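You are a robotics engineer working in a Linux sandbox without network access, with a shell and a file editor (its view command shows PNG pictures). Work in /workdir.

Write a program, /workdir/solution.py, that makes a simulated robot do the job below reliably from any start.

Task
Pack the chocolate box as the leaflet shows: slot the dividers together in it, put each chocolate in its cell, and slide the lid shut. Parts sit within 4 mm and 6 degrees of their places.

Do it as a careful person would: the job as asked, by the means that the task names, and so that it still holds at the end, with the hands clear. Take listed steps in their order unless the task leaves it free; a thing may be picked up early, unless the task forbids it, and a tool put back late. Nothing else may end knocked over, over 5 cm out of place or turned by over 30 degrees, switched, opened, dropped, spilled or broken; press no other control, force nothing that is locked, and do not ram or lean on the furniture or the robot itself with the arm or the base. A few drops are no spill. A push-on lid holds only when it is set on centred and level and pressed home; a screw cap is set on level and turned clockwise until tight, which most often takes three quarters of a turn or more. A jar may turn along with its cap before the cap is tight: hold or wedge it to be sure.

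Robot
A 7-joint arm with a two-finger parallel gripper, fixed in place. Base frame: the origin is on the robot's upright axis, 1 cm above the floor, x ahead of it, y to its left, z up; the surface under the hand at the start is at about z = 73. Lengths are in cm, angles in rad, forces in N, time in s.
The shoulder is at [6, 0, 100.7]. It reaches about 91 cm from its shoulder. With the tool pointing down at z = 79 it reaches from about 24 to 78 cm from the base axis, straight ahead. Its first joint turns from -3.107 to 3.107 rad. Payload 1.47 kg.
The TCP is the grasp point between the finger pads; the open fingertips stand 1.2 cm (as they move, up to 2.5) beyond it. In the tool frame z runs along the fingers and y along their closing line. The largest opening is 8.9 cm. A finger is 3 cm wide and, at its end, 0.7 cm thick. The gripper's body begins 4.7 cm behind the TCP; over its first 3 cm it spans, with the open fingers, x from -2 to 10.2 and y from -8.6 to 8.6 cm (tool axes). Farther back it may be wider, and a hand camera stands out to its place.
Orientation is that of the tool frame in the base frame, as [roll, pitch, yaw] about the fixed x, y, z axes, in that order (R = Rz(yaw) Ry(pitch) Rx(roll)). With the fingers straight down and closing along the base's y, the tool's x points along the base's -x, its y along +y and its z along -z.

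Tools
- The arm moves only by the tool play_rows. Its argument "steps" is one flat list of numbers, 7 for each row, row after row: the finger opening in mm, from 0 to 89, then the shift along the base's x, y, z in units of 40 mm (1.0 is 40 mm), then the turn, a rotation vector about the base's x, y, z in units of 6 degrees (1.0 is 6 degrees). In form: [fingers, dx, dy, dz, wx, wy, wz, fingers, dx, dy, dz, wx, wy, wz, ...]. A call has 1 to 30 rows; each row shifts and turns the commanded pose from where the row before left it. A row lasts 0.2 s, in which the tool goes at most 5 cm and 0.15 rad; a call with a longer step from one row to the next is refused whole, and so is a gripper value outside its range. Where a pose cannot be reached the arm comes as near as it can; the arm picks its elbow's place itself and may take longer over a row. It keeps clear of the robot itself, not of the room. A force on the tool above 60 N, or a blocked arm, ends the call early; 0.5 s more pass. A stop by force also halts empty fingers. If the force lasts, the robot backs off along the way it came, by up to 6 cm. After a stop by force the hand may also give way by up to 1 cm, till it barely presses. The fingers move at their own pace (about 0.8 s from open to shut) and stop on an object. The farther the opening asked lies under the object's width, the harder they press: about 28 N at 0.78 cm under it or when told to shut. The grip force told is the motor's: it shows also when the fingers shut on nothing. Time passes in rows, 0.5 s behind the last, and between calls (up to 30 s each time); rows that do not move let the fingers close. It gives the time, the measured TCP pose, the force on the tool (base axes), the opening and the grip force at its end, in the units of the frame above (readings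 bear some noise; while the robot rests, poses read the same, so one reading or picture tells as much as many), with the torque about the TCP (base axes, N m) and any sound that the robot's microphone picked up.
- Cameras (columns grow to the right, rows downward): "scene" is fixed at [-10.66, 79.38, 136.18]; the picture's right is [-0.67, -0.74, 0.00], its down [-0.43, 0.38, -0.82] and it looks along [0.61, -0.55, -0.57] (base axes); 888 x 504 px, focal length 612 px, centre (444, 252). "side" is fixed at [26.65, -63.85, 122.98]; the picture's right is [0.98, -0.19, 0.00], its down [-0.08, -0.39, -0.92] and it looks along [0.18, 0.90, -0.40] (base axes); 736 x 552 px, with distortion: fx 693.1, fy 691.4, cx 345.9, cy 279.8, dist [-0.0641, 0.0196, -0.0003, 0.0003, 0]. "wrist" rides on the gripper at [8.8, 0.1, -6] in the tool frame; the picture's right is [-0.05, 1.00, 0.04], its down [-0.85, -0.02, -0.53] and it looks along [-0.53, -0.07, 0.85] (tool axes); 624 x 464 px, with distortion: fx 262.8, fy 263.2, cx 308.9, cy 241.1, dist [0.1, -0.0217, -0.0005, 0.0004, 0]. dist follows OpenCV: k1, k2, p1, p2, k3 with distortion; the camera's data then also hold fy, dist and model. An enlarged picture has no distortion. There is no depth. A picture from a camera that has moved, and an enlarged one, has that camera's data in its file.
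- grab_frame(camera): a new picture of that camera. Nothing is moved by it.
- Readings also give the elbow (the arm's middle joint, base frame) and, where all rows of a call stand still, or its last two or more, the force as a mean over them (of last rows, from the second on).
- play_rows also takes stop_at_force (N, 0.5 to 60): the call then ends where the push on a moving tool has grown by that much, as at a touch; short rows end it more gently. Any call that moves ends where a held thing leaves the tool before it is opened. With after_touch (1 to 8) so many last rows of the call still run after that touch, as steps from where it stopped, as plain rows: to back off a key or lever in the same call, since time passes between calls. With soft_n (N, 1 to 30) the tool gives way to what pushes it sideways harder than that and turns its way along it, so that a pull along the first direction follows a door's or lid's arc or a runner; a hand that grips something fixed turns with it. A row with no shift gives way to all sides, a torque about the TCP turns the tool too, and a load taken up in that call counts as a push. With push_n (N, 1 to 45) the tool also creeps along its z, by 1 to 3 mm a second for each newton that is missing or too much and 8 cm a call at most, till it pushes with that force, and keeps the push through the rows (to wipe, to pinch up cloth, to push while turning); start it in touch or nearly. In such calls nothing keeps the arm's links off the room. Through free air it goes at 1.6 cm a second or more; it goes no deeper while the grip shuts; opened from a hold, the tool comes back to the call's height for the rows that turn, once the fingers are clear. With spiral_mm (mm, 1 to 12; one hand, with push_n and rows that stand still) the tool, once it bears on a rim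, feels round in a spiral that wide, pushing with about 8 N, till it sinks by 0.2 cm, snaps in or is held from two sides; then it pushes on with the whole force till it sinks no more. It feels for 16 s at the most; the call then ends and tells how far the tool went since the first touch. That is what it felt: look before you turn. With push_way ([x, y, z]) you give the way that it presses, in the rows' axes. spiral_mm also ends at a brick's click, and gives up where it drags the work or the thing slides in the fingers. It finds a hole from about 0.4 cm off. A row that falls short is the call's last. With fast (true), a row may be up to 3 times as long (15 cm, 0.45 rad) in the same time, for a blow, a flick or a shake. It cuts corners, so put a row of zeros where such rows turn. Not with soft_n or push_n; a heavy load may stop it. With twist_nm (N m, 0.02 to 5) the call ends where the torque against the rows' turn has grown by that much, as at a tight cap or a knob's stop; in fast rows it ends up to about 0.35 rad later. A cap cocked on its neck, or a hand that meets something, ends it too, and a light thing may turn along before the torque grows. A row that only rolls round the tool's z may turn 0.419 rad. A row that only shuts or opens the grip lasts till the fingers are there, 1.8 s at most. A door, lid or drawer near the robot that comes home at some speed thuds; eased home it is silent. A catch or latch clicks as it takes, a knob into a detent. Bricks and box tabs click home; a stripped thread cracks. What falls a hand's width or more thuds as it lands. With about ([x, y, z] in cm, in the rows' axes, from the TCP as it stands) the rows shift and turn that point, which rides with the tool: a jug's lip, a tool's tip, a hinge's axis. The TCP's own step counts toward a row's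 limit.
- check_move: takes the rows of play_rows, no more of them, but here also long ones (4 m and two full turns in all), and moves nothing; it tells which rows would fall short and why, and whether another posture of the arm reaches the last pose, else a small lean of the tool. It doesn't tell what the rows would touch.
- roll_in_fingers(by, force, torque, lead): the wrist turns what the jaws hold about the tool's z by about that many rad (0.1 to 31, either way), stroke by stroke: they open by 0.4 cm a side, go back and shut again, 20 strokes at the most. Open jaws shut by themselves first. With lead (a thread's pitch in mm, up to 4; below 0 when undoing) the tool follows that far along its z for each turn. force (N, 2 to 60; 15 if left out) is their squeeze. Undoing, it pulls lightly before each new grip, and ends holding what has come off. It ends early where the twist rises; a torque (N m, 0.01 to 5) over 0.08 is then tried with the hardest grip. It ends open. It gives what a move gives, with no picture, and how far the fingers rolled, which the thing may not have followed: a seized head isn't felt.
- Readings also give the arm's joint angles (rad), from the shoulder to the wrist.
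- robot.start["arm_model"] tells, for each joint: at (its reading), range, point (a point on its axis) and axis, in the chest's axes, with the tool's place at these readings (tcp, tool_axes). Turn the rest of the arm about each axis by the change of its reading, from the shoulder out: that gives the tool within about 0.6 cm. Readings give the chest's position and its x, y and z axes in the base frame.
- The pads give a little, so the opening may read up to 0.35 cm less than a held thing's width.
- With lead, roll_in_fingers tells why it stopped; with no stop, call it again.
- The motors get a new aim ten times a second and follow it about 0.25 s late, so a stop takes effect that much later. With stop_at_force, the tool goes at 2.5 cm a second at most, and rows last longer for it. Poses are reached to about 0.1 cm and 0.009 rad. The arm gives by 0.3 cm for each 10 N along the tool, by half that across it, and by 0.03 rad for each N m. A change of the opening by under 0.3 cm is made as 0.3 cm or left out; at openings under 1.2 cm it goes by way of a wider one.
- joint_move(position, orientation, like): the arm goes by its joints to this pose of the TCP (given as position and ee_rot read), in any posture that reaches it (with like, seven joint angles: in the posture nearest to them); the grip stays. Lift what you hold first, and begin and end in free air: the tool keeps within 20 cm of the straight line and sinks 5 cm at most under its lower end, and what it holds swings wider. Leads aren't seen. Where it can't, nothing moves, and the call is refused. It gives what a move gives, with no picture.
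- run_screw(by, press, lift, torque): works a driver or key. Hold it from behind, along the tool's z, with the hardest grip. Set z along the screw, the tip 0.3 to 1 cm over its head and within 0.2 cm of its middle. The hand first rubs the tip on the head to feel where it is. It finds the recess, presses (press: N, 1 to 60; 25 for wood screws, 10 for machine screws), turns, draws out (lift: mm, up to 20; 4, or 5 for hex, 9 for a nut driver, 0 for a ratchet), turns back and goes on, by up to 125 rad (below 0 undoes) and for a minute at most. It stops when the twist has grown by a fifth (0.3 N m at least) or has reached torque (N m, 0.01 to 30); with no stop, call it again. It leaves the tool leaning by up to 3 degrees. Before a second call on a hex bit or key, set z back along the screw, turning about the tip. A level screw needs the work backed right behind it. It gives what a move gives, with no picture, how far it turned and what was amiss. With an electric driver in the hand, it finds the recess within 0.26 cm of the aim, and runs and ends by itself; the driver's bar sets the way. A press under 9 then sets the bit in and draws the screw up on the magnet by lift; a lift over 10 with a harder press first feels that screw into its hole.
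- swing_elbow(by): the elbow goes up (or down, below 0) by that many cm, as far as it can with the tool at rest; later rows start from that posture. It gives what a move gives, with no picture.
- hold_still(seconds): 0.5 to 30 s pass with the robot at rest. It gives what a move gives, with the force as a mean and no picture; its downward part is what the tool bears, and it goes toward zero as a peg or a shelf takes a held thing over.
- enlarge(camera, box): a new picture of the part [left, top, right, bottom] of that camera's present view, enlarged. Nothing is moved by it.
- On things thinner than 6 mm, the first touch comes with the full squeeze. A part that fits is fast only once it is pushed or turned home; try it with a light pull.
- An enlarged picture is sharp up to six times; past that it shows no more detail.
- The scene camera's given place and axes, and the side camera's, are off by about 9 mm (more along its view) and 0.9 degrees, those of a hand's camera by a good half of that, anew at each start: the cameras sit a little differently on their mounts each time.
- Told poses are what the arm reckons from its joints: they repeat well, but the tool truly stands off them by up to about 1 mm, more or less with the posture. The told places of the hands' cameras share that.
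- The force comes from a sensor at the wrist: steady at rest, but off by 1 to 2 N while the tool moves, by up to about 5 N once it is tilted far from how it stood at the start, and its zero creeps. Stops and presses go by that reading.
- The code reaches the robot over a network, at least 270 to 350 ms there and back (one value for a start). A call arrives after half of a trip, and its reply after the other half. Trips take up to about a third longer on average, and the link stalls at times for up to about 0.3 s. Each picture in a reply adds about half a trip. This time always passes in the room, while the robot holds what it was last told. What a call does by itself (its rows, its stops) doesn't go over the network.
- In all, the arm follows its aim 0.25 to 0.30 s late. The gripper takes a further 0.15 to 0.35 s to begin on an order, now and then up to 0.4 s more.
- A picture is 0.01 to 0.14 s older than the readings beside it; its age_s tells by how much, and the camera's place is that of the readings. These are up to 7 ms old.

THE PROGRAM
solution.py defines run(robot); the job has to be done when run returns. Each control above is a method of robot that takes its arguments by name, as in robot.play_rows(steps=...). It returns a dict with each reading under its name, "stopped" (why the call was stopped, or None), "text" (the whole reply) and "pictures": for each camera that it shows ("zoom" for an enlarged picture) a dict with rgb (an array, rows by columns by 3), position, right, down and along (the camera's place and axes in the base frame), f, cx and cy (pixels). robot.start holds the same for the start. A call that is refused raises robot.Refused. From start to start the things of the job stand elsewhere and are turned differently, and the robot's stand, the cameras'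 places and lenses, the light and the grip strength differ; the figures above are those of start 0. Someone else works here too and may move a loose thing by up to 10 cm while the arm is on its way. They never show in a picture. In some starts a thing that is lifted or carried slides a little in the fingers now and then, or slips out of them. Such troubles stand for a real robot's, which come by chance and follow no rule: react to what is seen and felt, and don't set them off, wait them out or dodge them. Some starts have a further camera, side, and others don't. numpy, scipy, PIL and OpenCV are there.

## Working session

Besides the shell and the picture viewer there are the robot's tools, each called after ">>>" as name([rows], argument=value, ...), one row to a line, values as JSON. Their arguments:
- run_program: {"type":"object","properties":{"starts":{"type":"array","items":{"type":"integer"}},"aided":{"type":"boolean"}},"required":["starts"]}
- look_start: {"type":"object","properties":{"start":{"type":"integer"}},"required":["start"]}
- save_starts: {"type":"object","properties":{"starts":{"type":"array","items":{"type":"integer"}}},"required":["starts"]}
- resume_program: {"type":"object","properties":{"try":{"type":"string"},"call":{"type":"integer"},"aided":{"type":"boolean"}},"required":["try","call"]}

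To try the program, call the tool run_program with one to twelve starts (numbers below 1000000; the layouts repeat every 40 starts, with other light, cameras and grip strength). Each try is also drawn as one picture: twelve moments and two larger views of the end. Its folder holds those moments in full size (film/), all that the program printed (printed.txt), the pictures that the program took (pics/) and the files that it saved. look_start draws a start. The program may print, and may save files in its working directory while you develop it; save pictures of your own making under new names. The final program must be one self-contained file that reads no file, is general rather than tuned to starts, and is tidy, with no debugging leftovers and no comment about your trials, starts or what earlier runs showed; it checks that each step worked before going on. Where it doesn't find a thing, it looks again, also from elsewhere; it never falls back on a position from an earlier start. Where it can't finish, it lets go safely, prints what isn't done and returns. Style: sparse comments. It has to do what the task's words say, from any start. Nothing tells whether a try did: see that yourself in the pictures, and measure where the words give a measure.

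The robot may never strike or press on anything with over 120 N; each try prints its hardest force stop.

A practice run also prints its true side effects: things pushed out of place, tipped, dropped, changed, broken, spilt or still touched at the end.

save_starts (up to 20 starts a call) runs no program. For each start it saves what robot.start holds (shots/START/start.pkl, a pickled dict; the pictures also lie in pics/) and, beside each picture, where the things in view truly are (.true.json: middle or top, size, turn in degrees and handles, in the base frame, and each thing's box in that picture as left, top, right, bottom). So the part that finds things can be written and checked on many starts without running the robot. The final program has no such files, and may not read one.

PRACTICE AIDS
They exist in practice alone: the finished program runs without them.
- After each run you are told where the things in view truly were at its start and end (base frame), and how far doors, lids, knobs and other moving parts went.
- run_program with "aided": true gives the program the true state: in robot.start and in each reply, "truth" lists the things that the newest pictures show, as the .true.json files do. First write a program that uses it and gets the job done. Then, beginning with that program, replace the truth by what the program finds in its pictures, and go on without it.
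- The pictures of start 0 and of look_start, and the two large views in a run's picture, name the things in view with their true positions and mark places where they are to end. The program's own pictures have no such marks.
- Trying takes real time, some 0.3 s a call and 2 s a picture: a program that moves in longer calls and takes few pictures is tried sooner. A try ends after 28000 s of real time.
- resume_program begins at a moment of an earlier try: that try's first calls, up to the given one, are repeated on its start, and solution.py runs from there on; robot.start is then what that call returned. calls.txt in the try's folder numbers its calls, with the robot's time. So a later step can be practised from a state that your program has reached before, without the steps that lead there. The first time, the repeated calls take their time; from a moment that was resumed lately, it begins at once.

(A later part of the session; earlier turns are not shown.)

```bash
cd /workdir && sed -n 500,980p src/k_steps.py
```

```text
class Platter(Stock):
    """The chocolates that are not yet in the box."""

    def __init__(self, bench):
        super().__init__(bench)
        self.level, self.vacated = bench.arm.table + PLATTER * bench.scale, []

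    def in_box(self, point):
        return self.bench.in_box(point, 0.3)

    def spots(self, kind):
        yield from self.places()
        for views in self.bench.surveys():
            spot = sweets_spot(self.bench, views, None if self.spot is None else kind)
            if spot is not None:
                yield spot
            looked = [] if spot is None else [spot]
            for view in views:
                middle = view.on_level([view.centre * (1, 0.8)], self.level)[0]
                for _, pose in tumbled_in([view], middle - 0.3 * Z, 34, self.bench.scale, self.in_box):
                    if all(norm(pose.p - other) > 11 for other in looked) and len(looked) < 5:
                        looked.append(pose.p)
                        yield pose.p

    def find(self, kind):
        """The chocolates at a place where one of this kind stands or any lies tipped over."""
        bench = self.bench
        bench.arm.asked = WIDE
        for spot in self.spots(kind):
            usual, spot = self.spot is None or spot is self.spot, flat(spot) + self.level * Z
            views = bench.eyes.look_twice(spot, 17, 29)
            found = [(sort, Pose(flat(pose.p) + self.level * Z) if -0.35 < pose.p[2] - self.level else pose)
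                     for sort, pose in chocolates_in(views, spot, 18, bench.scale, 0.8) if not self.in_box(pose.p)]
            note('sweets', len(found), level=2)
            tipped = [] if usual and kind in dict(found) else self.tipped(views, spot)
            if tipped:
                return tipped + [pair for pair in found if all(norm(pair[1](Z) - pose(Z)) > 2 for _, pose in tipped)]
            if kind in dict(found):
                if usual or len(found) > 1:
                    self.spot, self.lost = np.mean([pose.p for _, pose in found], 0), None
                return found
        raise Trouble(f"no {kind} chocolate is to be seen")

    def tipped(self, views, spot):
        bench = self.bench
        views = views + bench.eyes.look_twice(spot, 17, 29, toward(bench.arm.bearing(spot)))
        found = tumbled_in(views, spot - 0.2 * Z, 18, bench.scale, self.in_box)
        return [(kind, pose) for kind, pose in found
                if pose.z[2] < 0.9 and sum(view.shows(ring(pose(Z), 1.5)).all() for view in views) > 2]


class Chocolate(Step):
    """Takes a chocolate gently and lets it into its cell from just above the dividers."""

    tries = 9

    def __init__(self, bench, platter, index):
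        super().__init__(bench, platter)
        self.kind, self.cell = bench.kinds[index], self.scale * CELLS[index]
        self.name = f"Chocolate {index + 1} ({self.kind})"
        self.width, self.still_needed, self.released = 2.8 * self.scale, bench.kinds[index:].count(self.kind), False
        self.loose, self.height = self.width + 0.35, GRIP_HEIGHTS[self.kind]
        along = np.arange(-9.5, 9.5, 0.12)
        walls = [lattice(along, (-4.6, 4.6, -5.1, 5.1), (3.3, 4, BOX_TOP)),
                 lattice((-9.05, -9.5), along, (3.3, 4, BOX_TOP)),
                 lattice((9.05, 9.5), along, (GROOVE,)),
                 lattice(along, (-0.15, 0.15), (3.3,)),
                 lattice(np.add.outer(SLOTS, (-0.15, 0.15)).ravel(), along, (3.3,)),
                 lattice(along[::4], along[::4], (2.9,))]
        walls = self.scale * np.vstack(walls) - self.cell
        self.walls = walls[np.linalg.norm(flat(walls), axis=1) < 3.8]

    def done(self):
        view = self.bench.look_at_box(flat(self.cell) / 20, 18 + 2 * self.attempt)
        cell = self.bench.box(self.cell)
        pose, score = fit_chocolate([view], self.kind, self.scale, Pose(cell))
        there = score > 0.6 and kind_at([view], pose, self.scale) == self.kind
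        note(self.name, score, there, (pose.p - cell) @ self.bench.box.R, level=2 if there and norm(pose.p - cell) < 0.25 else 1)
        return there

    def act(self):
        self.make_room()
        sweets = self.stock.find(self.kind)
        if sweets[0][1].z[2] < 0.9:
            return self.stand_up(*sweets[0], sweets)
        if self.released and [kind for kind, _ in sweets].count(self.kind) < self.still_needed:
            raise Trouble("the chocolate is not seen to sit right in its cell")
        self.insert(self.fetch(*self.choose(sweets)))

    def surface(self, kind, pose):
        return pose(self.scale * np.vstack([ring(height * Z, radius) for radius, height in CUP + PROFILES[kind]]))

    def obstacles(self, wanted, sweets):
        others = [self.surface(kind, pose) for kind, pose in sweets if pose is not wanted]
        return np.vstack(others + [self.bench.box_points()])

    def stand_up(self, kind, part, sweets):
        """Takes a tipped chocolate across its axis and leans the hand over, so that it comes to stand."""
        bench, arm, opening = self.bench, self.arm, self.width + 0.9
        middle, obstacles = part(1.3 * self.scale * Z), self.obstacles(part, sweets)
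        places = [(0, spot + 1.6 * Z) for spot in self.stock.vacated] + [(5, middle + 0.3 * Z)]

        def hold(spot, yaw, lean):
            pose = Pose(spot, pointing_down(yaw) @ turn(Y * lean * DEG)) @ Pose((0.6, 0, 0.45 - fingertip(self.width)))
            room = min(finger_room(pose, opening, obstacles), bench.hand_room(pose),
                       np.linalg.norm(obstacles - spot, axis=1).min() - 1.2)
            cost = arm.effort(pose.moved(0.5 * Z), bench.above(pose, CARRY)) + 0.1 * abs(arm.posture(pose)[2])
            return cost + 4 * max(0, 0.8 - room) if room > 0 else math.inf, pose

        options = []
        for steep, mild in itertools.product((50, 40), (-22, -15)):
            for about, first, last in ((math.pi, steep, mild), (0, mild, steep)):
                cost, pick = hold(middle, heading(part.z) + about, first)
                for (price, spot), yaw in itertools.product(places, np.arange(12) * 30 * DEG):
                    more, goal = hold(spot, yaw, last)
                    options.append((cost + more + price + (mild - steep) / 4, (pick, goal, spot[2] - 1.4)))
        pick, goal, floor = cheapest(options, "the tipped chocolate cannot be got at")
        goal = goal.moved((floor - self.surface(kind, goal @ pick.inv() @ part)[:, 2].min()) * Z)
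        note('stand up', kind, math.acos(part.z[2] * 0.999) / DEG, middle, pick.tilt / DEG, goal.tilt / DEG, goal.p)
        self.stock.lost = middle
        bench.hover(pick, opening)
        bench.take(pick, self.width, self.width - 0.33, slack=0.45)
        arm.rise(CARRY, 1.0)
        arm.travel(bench.above(goal, CARRY), 2.5)
        arm.feel(goal, 4.5)
        bench.let_go(opening)
        self.stock.lost = goal(2 * Z)

    def drops(self, grip):
        """Tool poses that hold the chocolate as low in its cell as the fingers can go, with their costs."""
        falls, options = np.arange(0.4, 4.6, 0.04), []
        for yaw in np.arange(8) * 45 * DEG:
            turned = level(0 * Z, yaw - heading(grip.y)) @ grip
            room = finger_room(turned, self.loose, self.walls - falls[:, None, None] * Z)
            fall = falls[room < 0.07].max() + 0.1
            pose = self.bench.box @ turned.moved(self.cell + fall * Z)
            options.append((4 * fall + self.arm.effort(pose, self.bench.above(pose, CARRY)), pose))
        return options

    def choose(self, sweets):
        """The chocolate and the grip; one near the fingers' edge lets them go down beside the box's walls."""
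        holds, options = [], []
        upright = grips(self.height * self.scale * Z, self.width, [0])
        for (lean, grip), offset in itertools.product(upright, (0, 0.95, -0.95, 1.05, -1.05)):
            grip = grip.moved(offset * grip.x)
            holds.append((1.5 * lean + 0.5 * abs(offset) + min(cost for cost, _ in self.drops(grip)), grip))
        for kind, part in sweets:
            if kind != self.kind:
                continue
            obstacles = np.vstack([self.obstacles(part, sweets), ring(part.p, 3.2, 40)])
            for (cost, grip), yaw in itertools.product(holds, np.arange(24) * 15 * DEG):
                pose = part @ level(0 * Z, yaw) @ grip
                room = finger_room(pose, self.width + 0.8, obstacles)
                if room > 0.05:
                    cost += self.arm.effort(pose, self.bench.above(pose, HOVER)) + 4 * max(0, 0.7 - room)
                    options.append((cost + 0.1 * abs(self.arm.posture(pose)[2]), (part, part.inv() @ pose)))
        return cheapest(options, "no such chocolate can be gripped")

    def fetch(self, part, grip):
        bench = self.bench
        bench.hover(part @ grip, self.width + 0.8)
        view = self.eyes.look(ring(part(Z), 4))
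        seen, score = fit_chocolate([view], self.kind, self.scale, part)
        note('hover', score, seen.p - part.p, grip.tilt / DEG, level=2)
        if score < 0.65:
            self.stock.lost = part.p
            raise Trouble("the chocolate is no longer where it was")
        self.height = max(0.9, self.height - 0.15)  # should another attempt be needed, it grips deeper
        bench.take(seen @ grip, self.width, self.width - 0.4)
        grip = seen.inv() @ self.arm.pose
        self.stock.vacated.append(seen.p)
        self.arm.rise(CARRY, 1.0)
        return grip.moved(-grip.y * (grip.p @ grip.y))

    def insert(self, grip):
        bench, arm = self.bench, self.arm
        place = bench.box.inv() @ cheapest(self.drops(grip), "the cell is out of reach")
        bench.carry_to_box(place)
        goal = bench.box @ place
        for ready in (bench.above(goal, BOX_TOP + 3.4), goal.moved(0.4 * Z)):
            if ready.p[2] > goal.p[2] and not arm.feel(ready, 4.5):
                arm.settle(ready, 0.06, 3)
        arm.feel(goal, 4.5, 0.3)
        note('drop', arm.pose.p - goal.p, arm.reply['stopped'], arm.reply['finger_force'], arm.reply['force'][2], (goal @ grip.inv()).p[2] - bench.box(self.cell)[2], (grip.inv().p)[0])
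        self.released = True
        bench.let_go(self.loose)


ENTRY = 1.3  # how deep the first stroke takes the lid's tip


class Lid(Step):
    """Takes the lid by its handle, feeds it into the grooves and pushes it shut."""

    name, tries = "The lid", 8

    def __init__(self, bench):
        super().__init__(bench)
        self.shut = Pose(self.scale * vec(BOX_WALL - BOX_HALF[0] + LID_HALF[0], 0, GROOVE + LID_THICK))
        self.mouth = (2 * BOX_HALF[0] - BOX_WALL) * self.scale
        self.handle = Pose(self.scale * flat(HANDLE))
        self.tips = lattice((-9,), (-4.5, 4.5))
        self.in_grooves, self.home, self.pushes = None, None, 0

    def in_box(self, out, lift=0.0):
        """The lid's pose when it lacks this much of being shut."""
        return self.bench.box @ self.shut.moved(out * X + lift * Z)

    def done(self):
        self.arm.asked = WIDE
        beyond = 17 if self.in_grooves is None else max(12, self.in_grooves + 1)
        view, fits = self.bench.look_at_box(distance=30, beyond=beyond), []
        for out in np.arange(0, self.mouth - 3, 0.5):
            lid, score = fit_lid([view], self.scale, self.in_box(out), (0.4, 0.1, 0.05, 0, 0, 0.01), LID_ENDS)
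            window = math.prod(support([(view, edge.at(lid, self.scale))], 0.25, 0.35) for edge in LID_WINDOW)
            fits.append((lid, (0.9 + 0.1 * score) * window * has_handle([view], lid, self.scale)))
        lid, score = strongest(fits)
        out = self.in_box(0).inv()(lid.p)[0]
        self.in_grooves = out if score > 0.4 else None
        note('lid at', score, out)
        return score > 0.4 and out < 0.1 + 0.02 * self.pushes

    def act(self):
        if self.in_grooves is not None:
            return self.push(self.in_grooves)
        if self.home is None:
            self.home = self.bench.box.p
        lid = self.find()
        depth = self.depth(lid)
        if depth is None:
            with suppress(Trouble):
                PlaceBox(self.bench, self.home, LID_FRAME.at(lid, self.scale).points).run()
        elif depth > 4:
            return self.push(self.mouth - depth)
        options = self.options(lid)
        if all(math.isinf(cost) for cost, _ in options):
            return self.drag(lid)
        grip = self.fetch(lid, *cheapest(options, ""))
        if depth is None:
            return self.feed(grip)
        free = self.arm.weigh() - 0.4
        self.arm.play(self.arm.steps(self.arm.pose, self.in_box(self.mouth - depth, 0.1) @ grip, 0.5))
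        self.bench.from_afar(10)
        self.slide(grip, depth, free)
        self.let_go(grip)

    def depth(self, lid):
        """How far the lid's tip already sticks in the grooves, if it does."""
        x, y, z = self.in_box(self.mouth).inv()(lid(-self.scale * LID_HALF[0] * X)) + self.scale * LID_HALF[0] * X
        return -x if x < -0.2 and abs(y) < 0.7 and abs(z) < 0.55 and lid.x @ self.bench.box.x > 0.97 else None

    def find(self):
        bench = self.bench
        self.arm.asked = WIDE
        for spot in itertools.chain(self.stock.places(), (lid_spot(bench, views) for views in bench.surveys())):
            if spot is not None:
                views = self.eyes.look_twice(spot, 13)
                lid, score = strongest(lid_in(views, flat(spot) + (self.arm.table + height) * Z, 12, self.scale)
                                       for height in (1.2, 3.8))
                note('lid', score, level=2)
                if score > 0.65:
                    self.stock.spot = lid.p
                    return lid
        raise Trouble("the lid is not to be seen")

    def width(self, grip):
        return 2 * self.scale * HANDLE_HALF[abs(grip.y).argmax()]

    def grips(self):
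        """Grips across the handle and, at a price, on its ends."""
        tip = self.handle.p + 0.3 * Z
        for price, half, yaw in zip((0, 1.5), HANDLE_HALF, (math.pi / 2, 0)):
            for lean, grip in grips(tip, 2 * half * self.scale, (yaw, yaw + math.pi)):
                yield price + lean, grip.moved(1.15 * math.sin(grip.tilt) * Z)

    def options(self, lid):
        """Grips with their skews; only in the narrow grip does the lid turn to follow the pads."""
        options = []
        for (cost, grip), skew in itertools.product(self.grips(), range(-15, 16, 3)):
            cost += abs(skew) / 3.5 * self.width(grip)
            grip = grip.moved((self.width(grip) / 2 + 0.7) * abs(skew) * DEG * Z)
            if abs(grip.y[1]) > 0.5:
                grip, skew = skewed(grip, skew), 0
            pose = skewed(lid @ grip, skew)
            cost += self.arm.effort(pose, self.bench.above(pose, HOVER),
                                    self.in_box(self.mouth - 8) @ grip, self.in_box(self.mouth + 2.5) @ grip)
            options.append((cost if cost < 20 else math.inf, (grip, skew)))
        return options

    def drag(self, lid):
        shift = -12 * toward(self.arm.bearing(lid.p))
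        self.bench.drag(lid(lattice((0, -2, -4, -6), (0, -2, 2))), shift)
        self.stock.spot = lid.p + shift

    def fetch(self, lid, grip, skew):
        bench, arm = self.bench, self.arm
        note('lid grip', self.width(grip), grip.tilt / DEG, skew, lid.tilt / DEG)
        bench.hover(skewed(lid @ grip, skew), self.width(grip) + 1.3)
        lid, score = fit(LID_FRAME, self.scale, lid, [self.eyes.look()], (0.5, 0.5, 0.05, 0, 0, 0.04))
        note('hover', score, level=2)
        if score < 0.55:
            raise Trouble("the lid is no longer where it was")
        bench.take(skewed(lid @ grip, skew), self.width(grip), slack=0.45 + abs(skew) / 40)
        return lid.inv() @ skewed(arm.pose, -skew)

    def locate(self, views, lid, slack, wide):
        """The lid's pose in the views; a wide search tries it drooping and rolled, the mildest first."""
        fits = [(lid, 0)]
        turns = lattice((0, -2, 2, -4, 4), np.arange(-9, 7.1, 0.75)) if wide else [0 * Z]
        for angles in sorted(turns, key=norm):
            if views and strongest(fits)[1] < 0.8:
                guess = lid @ self.handle.nudged(np.r_[0 * Z, angles * DEG]) @ self.handle.inv()
                pose, score = fit_lid(views, self.scale, guess, slack)
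                fits.append((pose, score - 0.03 * (wrap(pose.yaw - guess.yaw) / slack[5]) ** 2))
        seen, score = strongest(fits)
        if views: note('lid in hand', len(views), len(fits), score, lid.inv()(seen(-9 * X)) + 9 * X, turn_of(lid.R.T @ seen.R), level=2)
        return (seen, True) if score > 0.6 else (lid, False)

    def in_hand(self, grip):
        """The grip as it is now: the wrist camera shows how the lid sits, the others where its tip hangs."""
        close = [self.eyes.look()] if grip.x[0] < 0.5 else []
        lid, known = self.locate(close, self.arm.pose @ grip.inv(), (0.1, 0.5, 0.3, 0.08, 0.03, 0.03), True)
        afar = self.bench.from_afar(10)
        lid, seen = self.locate(afar, lid, (0.1, 0.1, 0.1, 0.008, 0.01 if known else 0.03, 0.007), not known)
        if (close or afar) and not (known or seen):
            raise Trouble("the lid does not sit right in the fingers")
        return lid.inv() @ self.arm.pose

    def feed(self, grip):
        """Brings the lid's tip into the grooves; where it misses them, the box gives way."""
        bench, arm = self.bench, self.arm
        arm.load = grip.inv()(around(Pose(), LID_HALF, 0))
        for lift in (0.03, 0.13, -0.06):
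            self.approach(grip)
            grip = self.aim(grip, self.in_box(self.mouth + 0.5, lift))
            free = arm.weigh()
            stopped = arm.feel(arm.pose.moved(-(0.5 + ENTRY) * bench.box.x), 6, 0.3)
            depth = ENTRY - bench.shoved()
            entered = not stopped and (bench.watching and depth > 0.85 or depth > 0.3 and self.held_down(free))
            if entered and self.slide(grip, depth, free) > 3:
                return self.let_go(grip)
            note('!! lid blocked', lift, depth, entered)
            arm.line(self.in_box(self.mouth + 2.5, lift) @ grip, 0.6)
            if entered and self.held_down(free):
                return self.let_go(grip)
        raise Trouble("the lid does not enter the grooves")

    def approach(self, grip):
        """Looks at the box from over it, then brings the lid in front of its open end."""
        bench, arm = self.bench, self.arm
        arm.rise(CARRY + 2, 1.0)
        poses = [(0.1 * out, arm.raised(self.in_box(out) @ grip, CARRY + 5)) for out in (1, 5, 9, 13)]
        arm.travel(min(poses, key=lambda pair: pair[0] + arm.effort(pair[1]))[1], 2.5)
        if not bench.track_box(self.eyes.look(), enough=0.62 - 0.04 * self.attempt):
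            raise Trouble("the box is no longer where it was")
        arm.travel(bench.above(self.in_box(self.mouth + 2.5) @ grip, CARRY + 2), 2.5)
        arm.line(self.in_box(self.mouth + 2.5, 0.5) @ grip, 1.0)

    def aim(self, grip, ready):
        """Lines the lid up by sight and by touch, and anew if it has slid in the fingers meanwhile."""
        arm = self.arm
        grip = self.in_hand(grip)
        for _ in range(4):
            for _ in range(2):
                arm.settle(ready @ grip, 0.05, 18)
                grip = self.in_hand(grip)
                if abs((arm.pose @ grip.inv())(self.tips) - ready(self.tips)).max() < 0.15:
                    break
            seen, felt = grip, self.touched(grip)
            arm.settle(ready @ felt, 0.05, 18)
            grip = self.in_hand(seen)
            slid = (arm.pose @ grip.inv())(self.tips) - (arm.pose @ seen.inv())(self.tips)
            note('slid', slid[:, 2])
            if abs(slid[:, 2].mean()) < 0.15:
                return felt
        arm.settle(ready @ grip, 0.05, 18)
        return grip

    def touched(self, grip):
        """The grip with the tip's height set right by a touch on top of the rails."""
        arm, top, error = self.arm, (BOX_TOP - GROOVE) * self.scale, 0.0
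        outside, inside = (self.in_box(self.mouth + out, top + 0.6) @ grip for out in (0.5, -1.3))
        arm.line(outside, 1.0)
        arm.line(inside, 1.0)
        free = arm.weigh()
        for drop in np.arange(0.3, 1.4, 0.2):
            arm.line(inside.moved(-drop * Z))
            bearing = arm.weigh() - free
            note('tip', ((arm.pose @ grip.inv())(-8 * X) - self.in_box(0, top).p)[2], bearing)
            if bearing > 0.6:
                error = ((arm.pose @ grip.inv())(-8 * X) - self.in_box(0, top).p)[2] + 0.05 * bearing
                break
        arm.line(inside, 1.0)
        arm.line(outside, 1.0)
        note('tip error', error)
        return self.handle.nudged(vec(0, 0, 0, 0, error / 16.3, 0)) @ self.handle.inv() @ grip

    def held_down(self, free):
        """Tells whether the tip lies under the rails, by lifting it a little."""
        arm, pose = self.arm, self.arm.pose
        for lift in (0.25, 0.5, 0.75):
            arm.line(pose.moved(lift * Z))
            note('lifted', lift, arm.reply['force'][2] - free)
            if arm.weigh() - free < -0.7:
                arm.line(pose)
                return True
        return False

    def slide(self, grip, depth, free):
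        """Slides the lid on until the grooves can bear it, and gives its depth; it must not lift the box."""
        bench, arm = self.bench, self.arm
        track, shoved, stuck = (bench.box.inv() @ arm.pose).moved(depth * X), 0.0, False
        way = ENTRY - depth
        try:
            while depth + 1.2 * min(shoved, 2) < (7 if bench.watching else 9) and shoved < 3.5 and not stuck:
                wanted, least = (0.8, 0.25) if way > 0.5 else (0.15, -0.8)
                for _ in range(4):
                    bearing = arm.weigh() - free
                    error = bearing - wanted
                    if abs(error) > 0.55:
                        track = track.moved(np.clip(0.04 * error + math.copysign(0.045, error), -0.16, 0.16) * Z)
                    if bearing > least:
                        break
                    arm.line(bench.box @ track.moved(-depth * X))
                    note('lowered', bearing)
                note('bearing', bearing)
                stuck = arm.feel(bench.box @ track.moved(-(depth + 2.2) * X), 8, 0.45)
                way = bench.shoved()
                depth, shoved = track.p[0] - bench.box.inv()(arm.pose.p)[0], shoved + way
        except Trouble:
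            self.let_go(grip)
            raise
        return depth

    def let_go(self, grip):
        self.stock.spot = (self.arm.pose @ grip.inv()).p
        self.bench.let_go(self.width(grip) + 1.3)

    def push(self, out):
        """Eases the lid home with the finger behind its handle.

        Short rising strokes take the lid's weight off the grooves, so that the loose box stays put."""
        bench, arm = self.bench, self.arm
        grip = cheapest([(3 * cost + arm.effort(self.in_box(0) @ grip, self.in_box(out) @ grip), grip)
                         for cost, grip in self.grips() if abs(grip.y[0]) > 0.5], "the lid's handle is out of reach")
        arm.asked = self.width(grip) + 1.6
        arm.travel(bench.above(self.in_box(out) @ grip, CARRY))
        if arm.feel(self.in_box(out) @ grip):
            raise Trouble("the fingers met something on the way down")
        path, stroke = [arm.pose], ((1.35, 0.85), (0.95, 0.85), (1.05, 0))
        for start, (ahead, lift) in itertools.product(np.arange(out, 1.5, -0.65), stroke):
            corner = self.in_box(start - ahead, lift) @ grip
            path += arm.steps(path[-1], corner, 0.35) + [corner]
        arm.play(path[1:] + arm.steps(path[-1], self.in_box(-1.6, 0.4) @ grip, 0.35), stop_at_force=15)
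        self.pushes += 1
        note('pushed', arm.reply['force'], arm.reply['stopped'])
        arm.line(arm.pose.moved(0.6 * bench.box.x))


def run(robot):
    bench = Bench(robot)
    doing = "Looking over the table"
    try:
        bench.survey()
        bench.read_leaflet()
        bench.measure_box()
        stock, platter = DividerStock(bench), Platter(bench)
        steps = [Divider(bench, stock, LONG, 0.0)] + [Divider(bench, stock, SHORT, x) for x in SLOTS]
        steps += [Chocolate(bench, platter, index) for index in range(len(CELLS))]
        steps += [Lid(bench)]
        for step in steps:
            doing = step.name
            step.run()
        print("The box is packed and its lid is shut.")
    except Exception as trouble:
        print(f"Not done from this step on. {doing}: {trouble}.")
    with suppress(Trouble):
        bench.put_back()
```

```bash
cd /workdir && cat src/j_job.py src/c_w.py src/d_kit.py src/a_debug.py
```

```text
# ---------------------------------------------------------------- the bench

def around(pose, half, margin, height=0.0):
    return pose(lattice((-half[0] - margin, half[0] + margin), (-half[1] - margin, half[1] + margin), (height,)))


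class Bench:
    """What is known of the work place, and the handling that all steps share."""

    def __init__(self, robot):
        self.arm = Arm(robot)
        self.eyes = Eyes(self.arm)
        scene = self.eyes.camera("scene")
        self.middle = self.arm.bearing(scene.on_level([scene.centre], self.arm.table)[0])
        self.overview, self.box, self.scale, self.kinds, self.source = [], None, 0.96, None, None
        self.watching, self.station = [], None

    def survey(self, shift=0.0, radius=62):
        """Looks down on the table from three high places."""
        arm, views = self.arm, []
        arm.asked = WIDE
        arm.lift_elbow(3)
        bearings = self.middle + (shift + vec(-30, 0, 30)) * DEG
        for bearing in bearings[::1 if arm.bearing(arm.pose.p) < bearings[1] else -1]:
            spot = flat(arm.shoulder) + radius * toward(bearing) + arm.table * Z
            with suppress(Trouble):
                views.append(self.eyes.look_from(ring(spot, 60), 50, off=22 * DEG))
        self.overview = views
        return views

    def surveys(self):
        """The overview at hand, then fresh ones from other places; the leaflet, once read, is left out."""
        for place in (None, (0, 62), (15, 48), (-35, 60), (35, 60)):
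            views = self.survey(*place) if place else self.overview
            for view in views if self.kinds else ():
                frame, span = self.arm.leaflet
                view.hide(frame(lattice(*span.T[:2])))
            if views:
                yield views

    def read_leaflet(self):
        arm, eyes = self.arm, self.eyes

        def charts(view):
            readings = (read_chart(view, *guess) for guess in chart_guesses(view, arm.table, arm.shoulder))
            return filter(None, readings)

        fixed = [eyes.camera(name) for name in eyes.fixed]
        for view in itertools.chain(fixed, itertools.chain.from_iterable(self.surveys())):
            for pose, size, _ in charts(view):
                arm.leaflet = pose, size * SHEET_SPAN
                close = eyes.look_from(ring(pose.p, 20), 46, -0.45 * toward(arm.bearing(pose.p)), off=8 * DEG)
                for pose, size, self.kinds in charts(close):
                    arm.leaflet = pose, size * SHEET_SPAN
                    return
        raise Trouble("the leaflet's chart cannot be read")

    def measure_box(self):
        """Finds the box, and by it the kit's scale, the table's height and the wrist camera's place."""
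        arm, eyes = self.arm, self.eyes
        for overview in self.surveys():
            fits = [box_in([view], arm.table, view.on_level([view.centre], arm.table)[0], 36, self.scale, 2.0)
                    for view in overview]
            box, score = strongest(fits)
            if score < 0.45:
                continue
            box = level(flat(box.p) + arm.table * Z, box.yaw)
            corners, bearing = around(box, BOX_HALF, 2, 3), arm.bearing(box.p)
            views = [eyes.look_from(corners, distance, turn(Z * bearing) @ slant, bearing + yaw)
                     for distance, slant, yaw in ((36, 0 * Z, -1.2), (17, -0.45 * Y, -0.5), (16, 0.4 * X, 0),
                                                  (30, 0.45 * Y, 0.5), (20, 0 * Z, 1.3))]
            _, box, scale, score = strongest(calibrate(views + overview, pose, self.scale, 1.5)
                                             for pose in (box, box.reversed()))
            note('calibration', score, scale * 19.6, box.p, box.yaw / DEG, _.p)
            if score > 0.6:
                correction, self.box, self.scale, _ = calibrate(views + overview, self.touched(box, scale), scale, 0.02)
                note('recalibration', _, self.scale * 19.6, self.box.p, correction.p)
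                arm.table, eyes.correction["wrist"] = self.box.p[2], correction
                self.overview = [view.placed(view.pose @ correction) for view in overview]
                return
        raise Trouble("the box cannot be found")

    def touched(self, box, scale):
        """The box's pose with its height set right by a touch on its floor."""
        arm = self.arm
        poses = [box @ Pose(spot + fingertip(1.9) * Z, pointing_down(yaw)) for yaw in np.arange(4) * math.pi / 2
                 for spot in scale * lattice((-5, 0, 5), (0,), (BOX_FLOOR,))]
        with suppress(Trouble):
            pose = cheapest([(arm.effort(pose) + 0.1 * pose.gap(arm.pose)[1], pose) for pose in poses], "")
            self.hover(pose, 1.9)
            if not arm.feel(pose.moved(0.6 * Z)):
                free = arm.weigh()
                arm.feel(pose.moved(-0.3 * Z), 25, 0.3)
                if arm.weigh() - free > 1.5:
                    note('touch', arm.pose.p - pose.p, arm.reply['force'][2] - free)
                    return box.moved((arm.pose.p - pose.p) * Z)
        return box

    def track_box(self, view, outline=BOX_RIM, enough=0.62):
        """Updates the box's place from a view; False if it is not where it was."""
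        fits = [fit(outline, self.scale, self.box.moved(x * self.box.x), [view], (0.5, 0.5, 0.1, 0, 0, 0.04))
                for x in (0, -0.7, 0.7, -1.4, -2.1, -2.8)]
        box, score = strongest(fits) if strongest(fits)[1] > fits[0][1] + 0.12 else fits[0]
        note('box', score, box.p - self.box.p, level=2)
        if score > enough:
            self.box = box
        return score > enough

    def look_at_box(self, slant=0 * Z, distance=20, beyond=0.0):
        """A close view of the box, which is searched for if it has been moved."""
        for attempt in range(3):
            corners = around(self.box.moved(beyond / 2 * self.box.x), BOX_HALF + beyond / 2 * X, 1, 3)
            bearing = self.arm.bearing(self.box.p)
            yaw = bearing + (wrap(heading(self.box.y) - bearing, math.pi) if beyond else 0)
            view = self.eyes.look_from(corners, distance, self.box.R @ slant, yaw, (22 if beyond else 18) * DEG)
            if self.track_box(view, BOX_SIDES, 0.7 - 0.1 * attempt) if beyond else self.track_box(view):
                return view
            wide = self.eyes.look_from(ring(self.box.p, 24), 36 + 6 * attempt)
            box, score = box_in([wide], self.arm.table, self.box.p, 14 + 6 * attempt, self.scale)
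            note('box searched', score, box.p - self.box.p)
            if score > 0.5:
                self.box = box if box.x @ self.box.x > 0 else box.reversed()
        raise Trouble("the box has gone out of sight")

    def afar(self, name, beyond):
        return self.eyes.look(around(self.box.moved(beyond / 2 * self.box.x), BOX_HALF + beyond / 2 * X, 4, 4), name)

    def from_afar(self, beyond=0.0):
        """Views by those fixed cameras that see the box well enough to have their places corrected by it."""
        eyes, views, self.watching = self.eyes, [], []
        for name in eyes.fixed:
            view = self.afar(name, beyond)
            pose, score = aligned(view, self.box, self.scale)
            note('aligned', name, score, view.pose.inv()(pose.p), level=2)
            if score > 0.65:
                eyes.correction[name] = eyes.correction[name] @ view.pose.inv() @ pose
                views.append(view.placed(pose))
                self.watching.append(name)
        return views

    def shoved(self):
        """How far the box has given way along its length, as long as a fixed camera sees its ends."""
        before, fits = self.box, [(self.box, 0)]
        for view in [self.afar(name, 10) for name in self.watching]:
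            for back in np.arange(-3, 3.6, 0.35):
                box, score = fit(BOX_RIM, self.scale, before.moved(-back * before.x), [view], (0.5, 0.5, 0, 0, 0, 0.05))
                fits.append((box, min(score, 0.1 + support([(view, BOX_ENDS.at(box, self.scale))]))))
        box, score = strongest(fits)
        note('shoved', score, before.inv()(box.p), wrap(box.yaw - before.yaw) / DEG)
        if score > 0.55:
            self.box = box
        else:
            self.watching = []
        return max(0.0, (before.p - self.box.p) @ before.x)

    def in_box(self, points, margin=0.0):
        return (abs(self.box.inv()(points)) < BOX_HALF + margin)[..., :2].all(-1)

    def box_points(self):
        return BOX_RIM.at(self.box, self.scale).points

    def hand_room(self, pose):
        """The distance of the hand's body from the box."""
        gaps = np.linalg.norm(pose(HAND[2:, :3]) - self.box_points()[:, None], axis=2)
        return (gaps - HAND[2:, 3]).min()

    def hover(self, pose, opening):
        """Brings the empty hand over a grip."""
        arm = self.arm
        arm.rise(CARRY)
        arm.asked = opening
        arm.travel(self.above(pose, HOVER))

    def carry_to_box(self, place, height=None):
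        """Brings the hand over a pose given in the box's frame, and follows the box if it has been moved."""
        def view():
            pose = self.box @ place
            if norm(flat(pose.p - self.arm.pose.p)) > 1:
                self.arm.travel(self.above(pose, CARRY), 3.0)
            if height:
                self.arm.line(pose.moved(height * Z))
            return self.eyes.look()

        seen = view()
        if not self.track_box(seen):
            self.look_at_box()
            seen = view()
            self.track_box(seen)
        return seen

    def above(self, pose, height):
        return pose.moved((self.arm.table + height - pose.p[2]) * Z)

    def take(self, pose, width, closed=0.0, slack=0.35, short=0.3):
        """Goes down from over the grip, shuts the fingers and checks what is between them."""
        arm, opening = self.arm, self.arm.asked
        arm.settle(self.above(pose, arm.pose.p[2] - arm.table), 0.07, 4)
        if arm.feel(pose, 4.5) and arm.pose.p[2] > pose.p[2] + short:
            raise Trouble("the fingers met something on the way down")
        self.source = arm.pose, opening
        arm.jaws(closed)
        note('took', arm.opening, width, arm.reply['finger_force'], arm.pose.p - pose.p, level=2)
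        if abs(arm.opening - width) > slack or arm.reply["finger_force"] < 1.2:
            raise Trouble("the fingers did not get hold of the part")

    def drag(self, spots, shift, angle=0.0):
        """Draws and turns a flat part under the shut fingertips, set on one of the spots."""
        arm = self.arm
        yaws = arm.bearing(spots[0]) + np.arange(-2, 2) * 45 * DEG
        poses = [(lean + 0.2 * norm(spot - spots[0]), pose) for spot in spots for lean, pose in grips(spot, 0, yaws)]
        pose = cheapest([(cost + arm.effort(pose, self.above(pose, HOVER)) + 0.1 * abs(arm.posture(pose)[2]), pose)
                         for cost, pose in poses if finger_room(pose, 0, self.box_points()) > 0.1],
                        "the part is out of reach")
        self.hover(pose, 0)
        arm.feel(pose.moved(-1.5 * Z), 3)
        goal = min((Pose(arm.pose.p + shift, turn(Z * by) @ arm.pose.R) for by in (angle, -angle)), key=arm.effort)
        arm.play(arm.steps(arm.pose, goal, 0.5), push_n=4, push_way=[0, 0, -1])
        note('dragged', shift, arm.reply['force'], arm.reply['stopped'])

    def let_go(self, opening):
        self.source, self.arm.load = None, NO_LOAD
        with suppress(Slipped):
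            self.arm.jaws(opening)

    def put_back(self):
        """Returns what the fingers hold to where it came from and lifts the hand."""
        arm = self.arm
        if self.source:
            pose, opening = self.source
            try:
                if arm.pose.gap(pose)[0] > 0.5:
                    arm.rise(CARRY, 1.0)
                    arm.travel(self.above(pose, CARRY), 2.5)
                    arm.settle(self.above(pose, HOVER))
                    arm.feel(pose)
            except Trouble as trouble:
                print(f"While putting a part back: {trouble}.")
            self.let_go(opening)
        arm.rise(CARRY)


class Eyes:
    """The cameras, with the corrections to their told places."""

    def __init__(self, arm):
        self.arm, self.robot = arm, arm.robot
        self.first = dict(self.robot.start["pictures"])
        self.correction = {name: Pose() for name in self.first}
        self.fixed = [name for name in self.first if name != "wrist"]
        self.mount = arm.pose.inv() @ View(self.first["wrist"]).pose

    def camera(self, name):
        view = View(self.first[name], self.correction[name])
        return view.placed(self.arm.pose @ self.mount @ self.correction[name]) if name == "wrist" else view

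    def picture(self, points, name):
        if points is not None:
            camera = self.camera(name)
            pixels = np.clip(camera.project(np.array(points)), 0, camera.size)
            share = max((np.ptp(pixels, axis=0) / camera.size).max(), 1 / 6)
            if share < 0.85:
                span = share * camera.size
                corner = np.clip((pixels.min(0) + pixels.max(0) - span) / 2, 0, camera.size - span)
                box = [int(v) for v in (*corner, *corner + span)]
                return self.robot.enlarge(camera=name, box=box)["pictures"]["zoom"]
        return self.robot.grab_frame(camera=name)["pictures"][name]

    def look(self, points=None, name="wrist"):
        """A new view, enlarged on the points where that gains detail."""
        view = View(self.picture(points, name), self.correction[name])
        half, tip = self.arm.opening / 2, fingertip(self.arm.opening)
        finger = np.vstack([lattice((-1.6, 1.6), (half - 0.12, half + thick), (tip - back,))
                            for thick, back in ((0.9, -0.1), (1.5, 0.7), (4.0, 6.0))])
        for side in (1, -1):
            view.hide(self.arm.pose(finger * (1, side, 1)))
        return view

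    def stance(self, target, distance, slant=0 * Z, yaw=None, off=18 * DEG):
        """A tool pose from which the wrist camera sees the target along about -(Z + slant)."""
        arm = self.arm
        outward = toward(arm.bearing(target))
        yaw = heading(outward) if yaw is None else yaw
        options = []
        for back, twist in itertools.product((0, 0.15, 0.3, 0.5, 0.8, 1.2, -0.3), range(-8, 9)):
            way = unit(Z + slant - back * outward)
            R = turn(turn_between(Z, way)) @ pointing_down(yaw + 0.35 * twist) @ turn(Y * off)
            pose = Pose(target + distance * way - R @ self.mount.p, R)
            pose = pose.moved(way * max(0.0, arm.table + 11 - pose.p[2]) / way[2])
            options.append((arm.effort(pose) + 4 * abs(back) + 0.3 * abs(twist), pose))
        if distance < 50 and all(math.isinf(cost) for cost, _ in options):
            return self.stance(target, distance + 10, slant, yaw, off)
        return cheapest(options, "no place to look from")

    def look_from(self, points, distance, slant=0 * Z, yaw=None, off=18 * DEG):
        self.arm.rise(CARRY)
        with suppress(Unreached):
            self.arm.travel(self.stance(np.mean(points, 0), distance, slant, yaw, off))
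        return self.look(points)

    def look_twice(self, spot, radius, distance=27, across=None, slant=0.3):
        """Two views of a spot from either side, which together show heights."""
        across = toward(self.arm.bearing(spot) + math.pi / 2) if across is None else across
        nearer = math.copysign(slant, across @ (self.arm.pose.p - spot))
        return [self.look_from(ring(spot, radius), distance, side * across) for side in (nearer, -nearer)]


def cheapest(options, complaint):
    cost, choice = min(options, key=lambda option: option[0], default=(math.inf, None))
    if math.isinf(cost):
        raise Unreached(complaint)
    return choice


# ---------------------------------------------------------------- the kit
# Sizes are those of a kit at scale 1. The box's x points to its open end, the lid's to its handle.

BOX_HALF, BOX_WALL, BOX_FLOOR, BOX_TOP, GROOVE = vec(9.8, 5.35, 0), 0.75, 0.5, 4.7, 3.7
CELLS = [vec(x, y, BOX_FLOOR) for y in (2.375, -2.375) for x in (6.9, 2.3, -2.3, -6.9)]
SLOTS = 4.6, 0.0, -4.6
LONG, SHORT, DIVIDER_THICK, DIVIDER_HIGH = 17.85, 8.9, 0.3, 2.8
BLOCK_TOP = 1.55
LID_HALF, LID_THICK = vec(9.375, 4.89, 0), 0.4
HANDLE, HANDLE_HALF = vec(8.68, 0, 1.6), vec(0.6, 2.5, 0)

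BOX_RIM = Outline.of(mirrored([
    (vec(-9.8, 5.35, 4.7), vec(9.8, 5.35, 4.7), -Y), (vec(-9.05, 4.6, 4.7), vec(8.8, 4.6, 4.7), Y),
    (vec(-9.8, 0, 4.7), vec(-9.8, 5.35, 4.7), X), (vec(-9.05, 0, 4.7), vec(-9.05, 4.6, 4.7), -X),
    (vec(9.8, 0, 3.7), vec(9.8, 3.9, 3.7), -X), (vec(9.05, 0.6, 3.7), vec(9.05, 3.9, 3.7), X),
    (vec(9.8, 4.7, 4.7), vec(9.8, 5.25, 4.7), -X)], Y))
BOX_ENDS = BOX_RIM.part(BOX_RIM.inward[:, 0] != 0)
BOX_SIDES = Outline.of(mirrored([(vec(-9.8, 5.35, 4.7), vec(9.8, 5.35, 4.7), -Y)]
                                + 6 * mirrored([(vec(9.8, 4.9, 4.7), vec(9.8, 5.25, 4.7), -X)], X), Y))
LID_FRAME = Outline.of(mirrored([
    (vec(-8.7, 4.89, 0), vec(9.3, 4.89, 0), -Y), (vec(-8.5, 3.99, 0), vec(7.8, 3.99, 0), Y),
    (vec(9.375, 3.3, 0), vec(9.375, 4.89, 0), -X), (vec(7.975, 3.2, 0), vec(7.975, 3.9, 0), X),
    (vec(-9.375, 0, -0.08), vec(-9.375, 4.5, -0.08), X), (vec(-8.625, 0, 0), vec(-8.625, 3.9, 0), -X)], Y))
LID_ENDS = LID_FRAME.part(LID_FRAME.inward[:, 0] != 0)
LID_WINDOW = [LID_FRAME.part((LID_FRAME.inward @ way > 0) & (LID_FRAME.points @ way > 0)) for way in (X, -X, Y, -Y)]


DEBUG = 0
NOTES = []
VERBOSE = 0


def note(*items, level=1):
    def text(v):
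        if isinstance(v, (np.ndarray, list, tuple)):
            return '[' + ' '.join(text(u) for u in v) + ']'
        return ('%.3f' % v if abs(v) < 0.02 else '%.2f' % v) if isinstance(v, (float, np.floating)) else str(v)
    line = ' '.join(text(v) for v in items)
    NOTES.append('#%d ' % len(CALLS) + line)
    if level <= VERBOSE:
        print(NOTES[-1])


CALLS = []
STRENGTH = []
```

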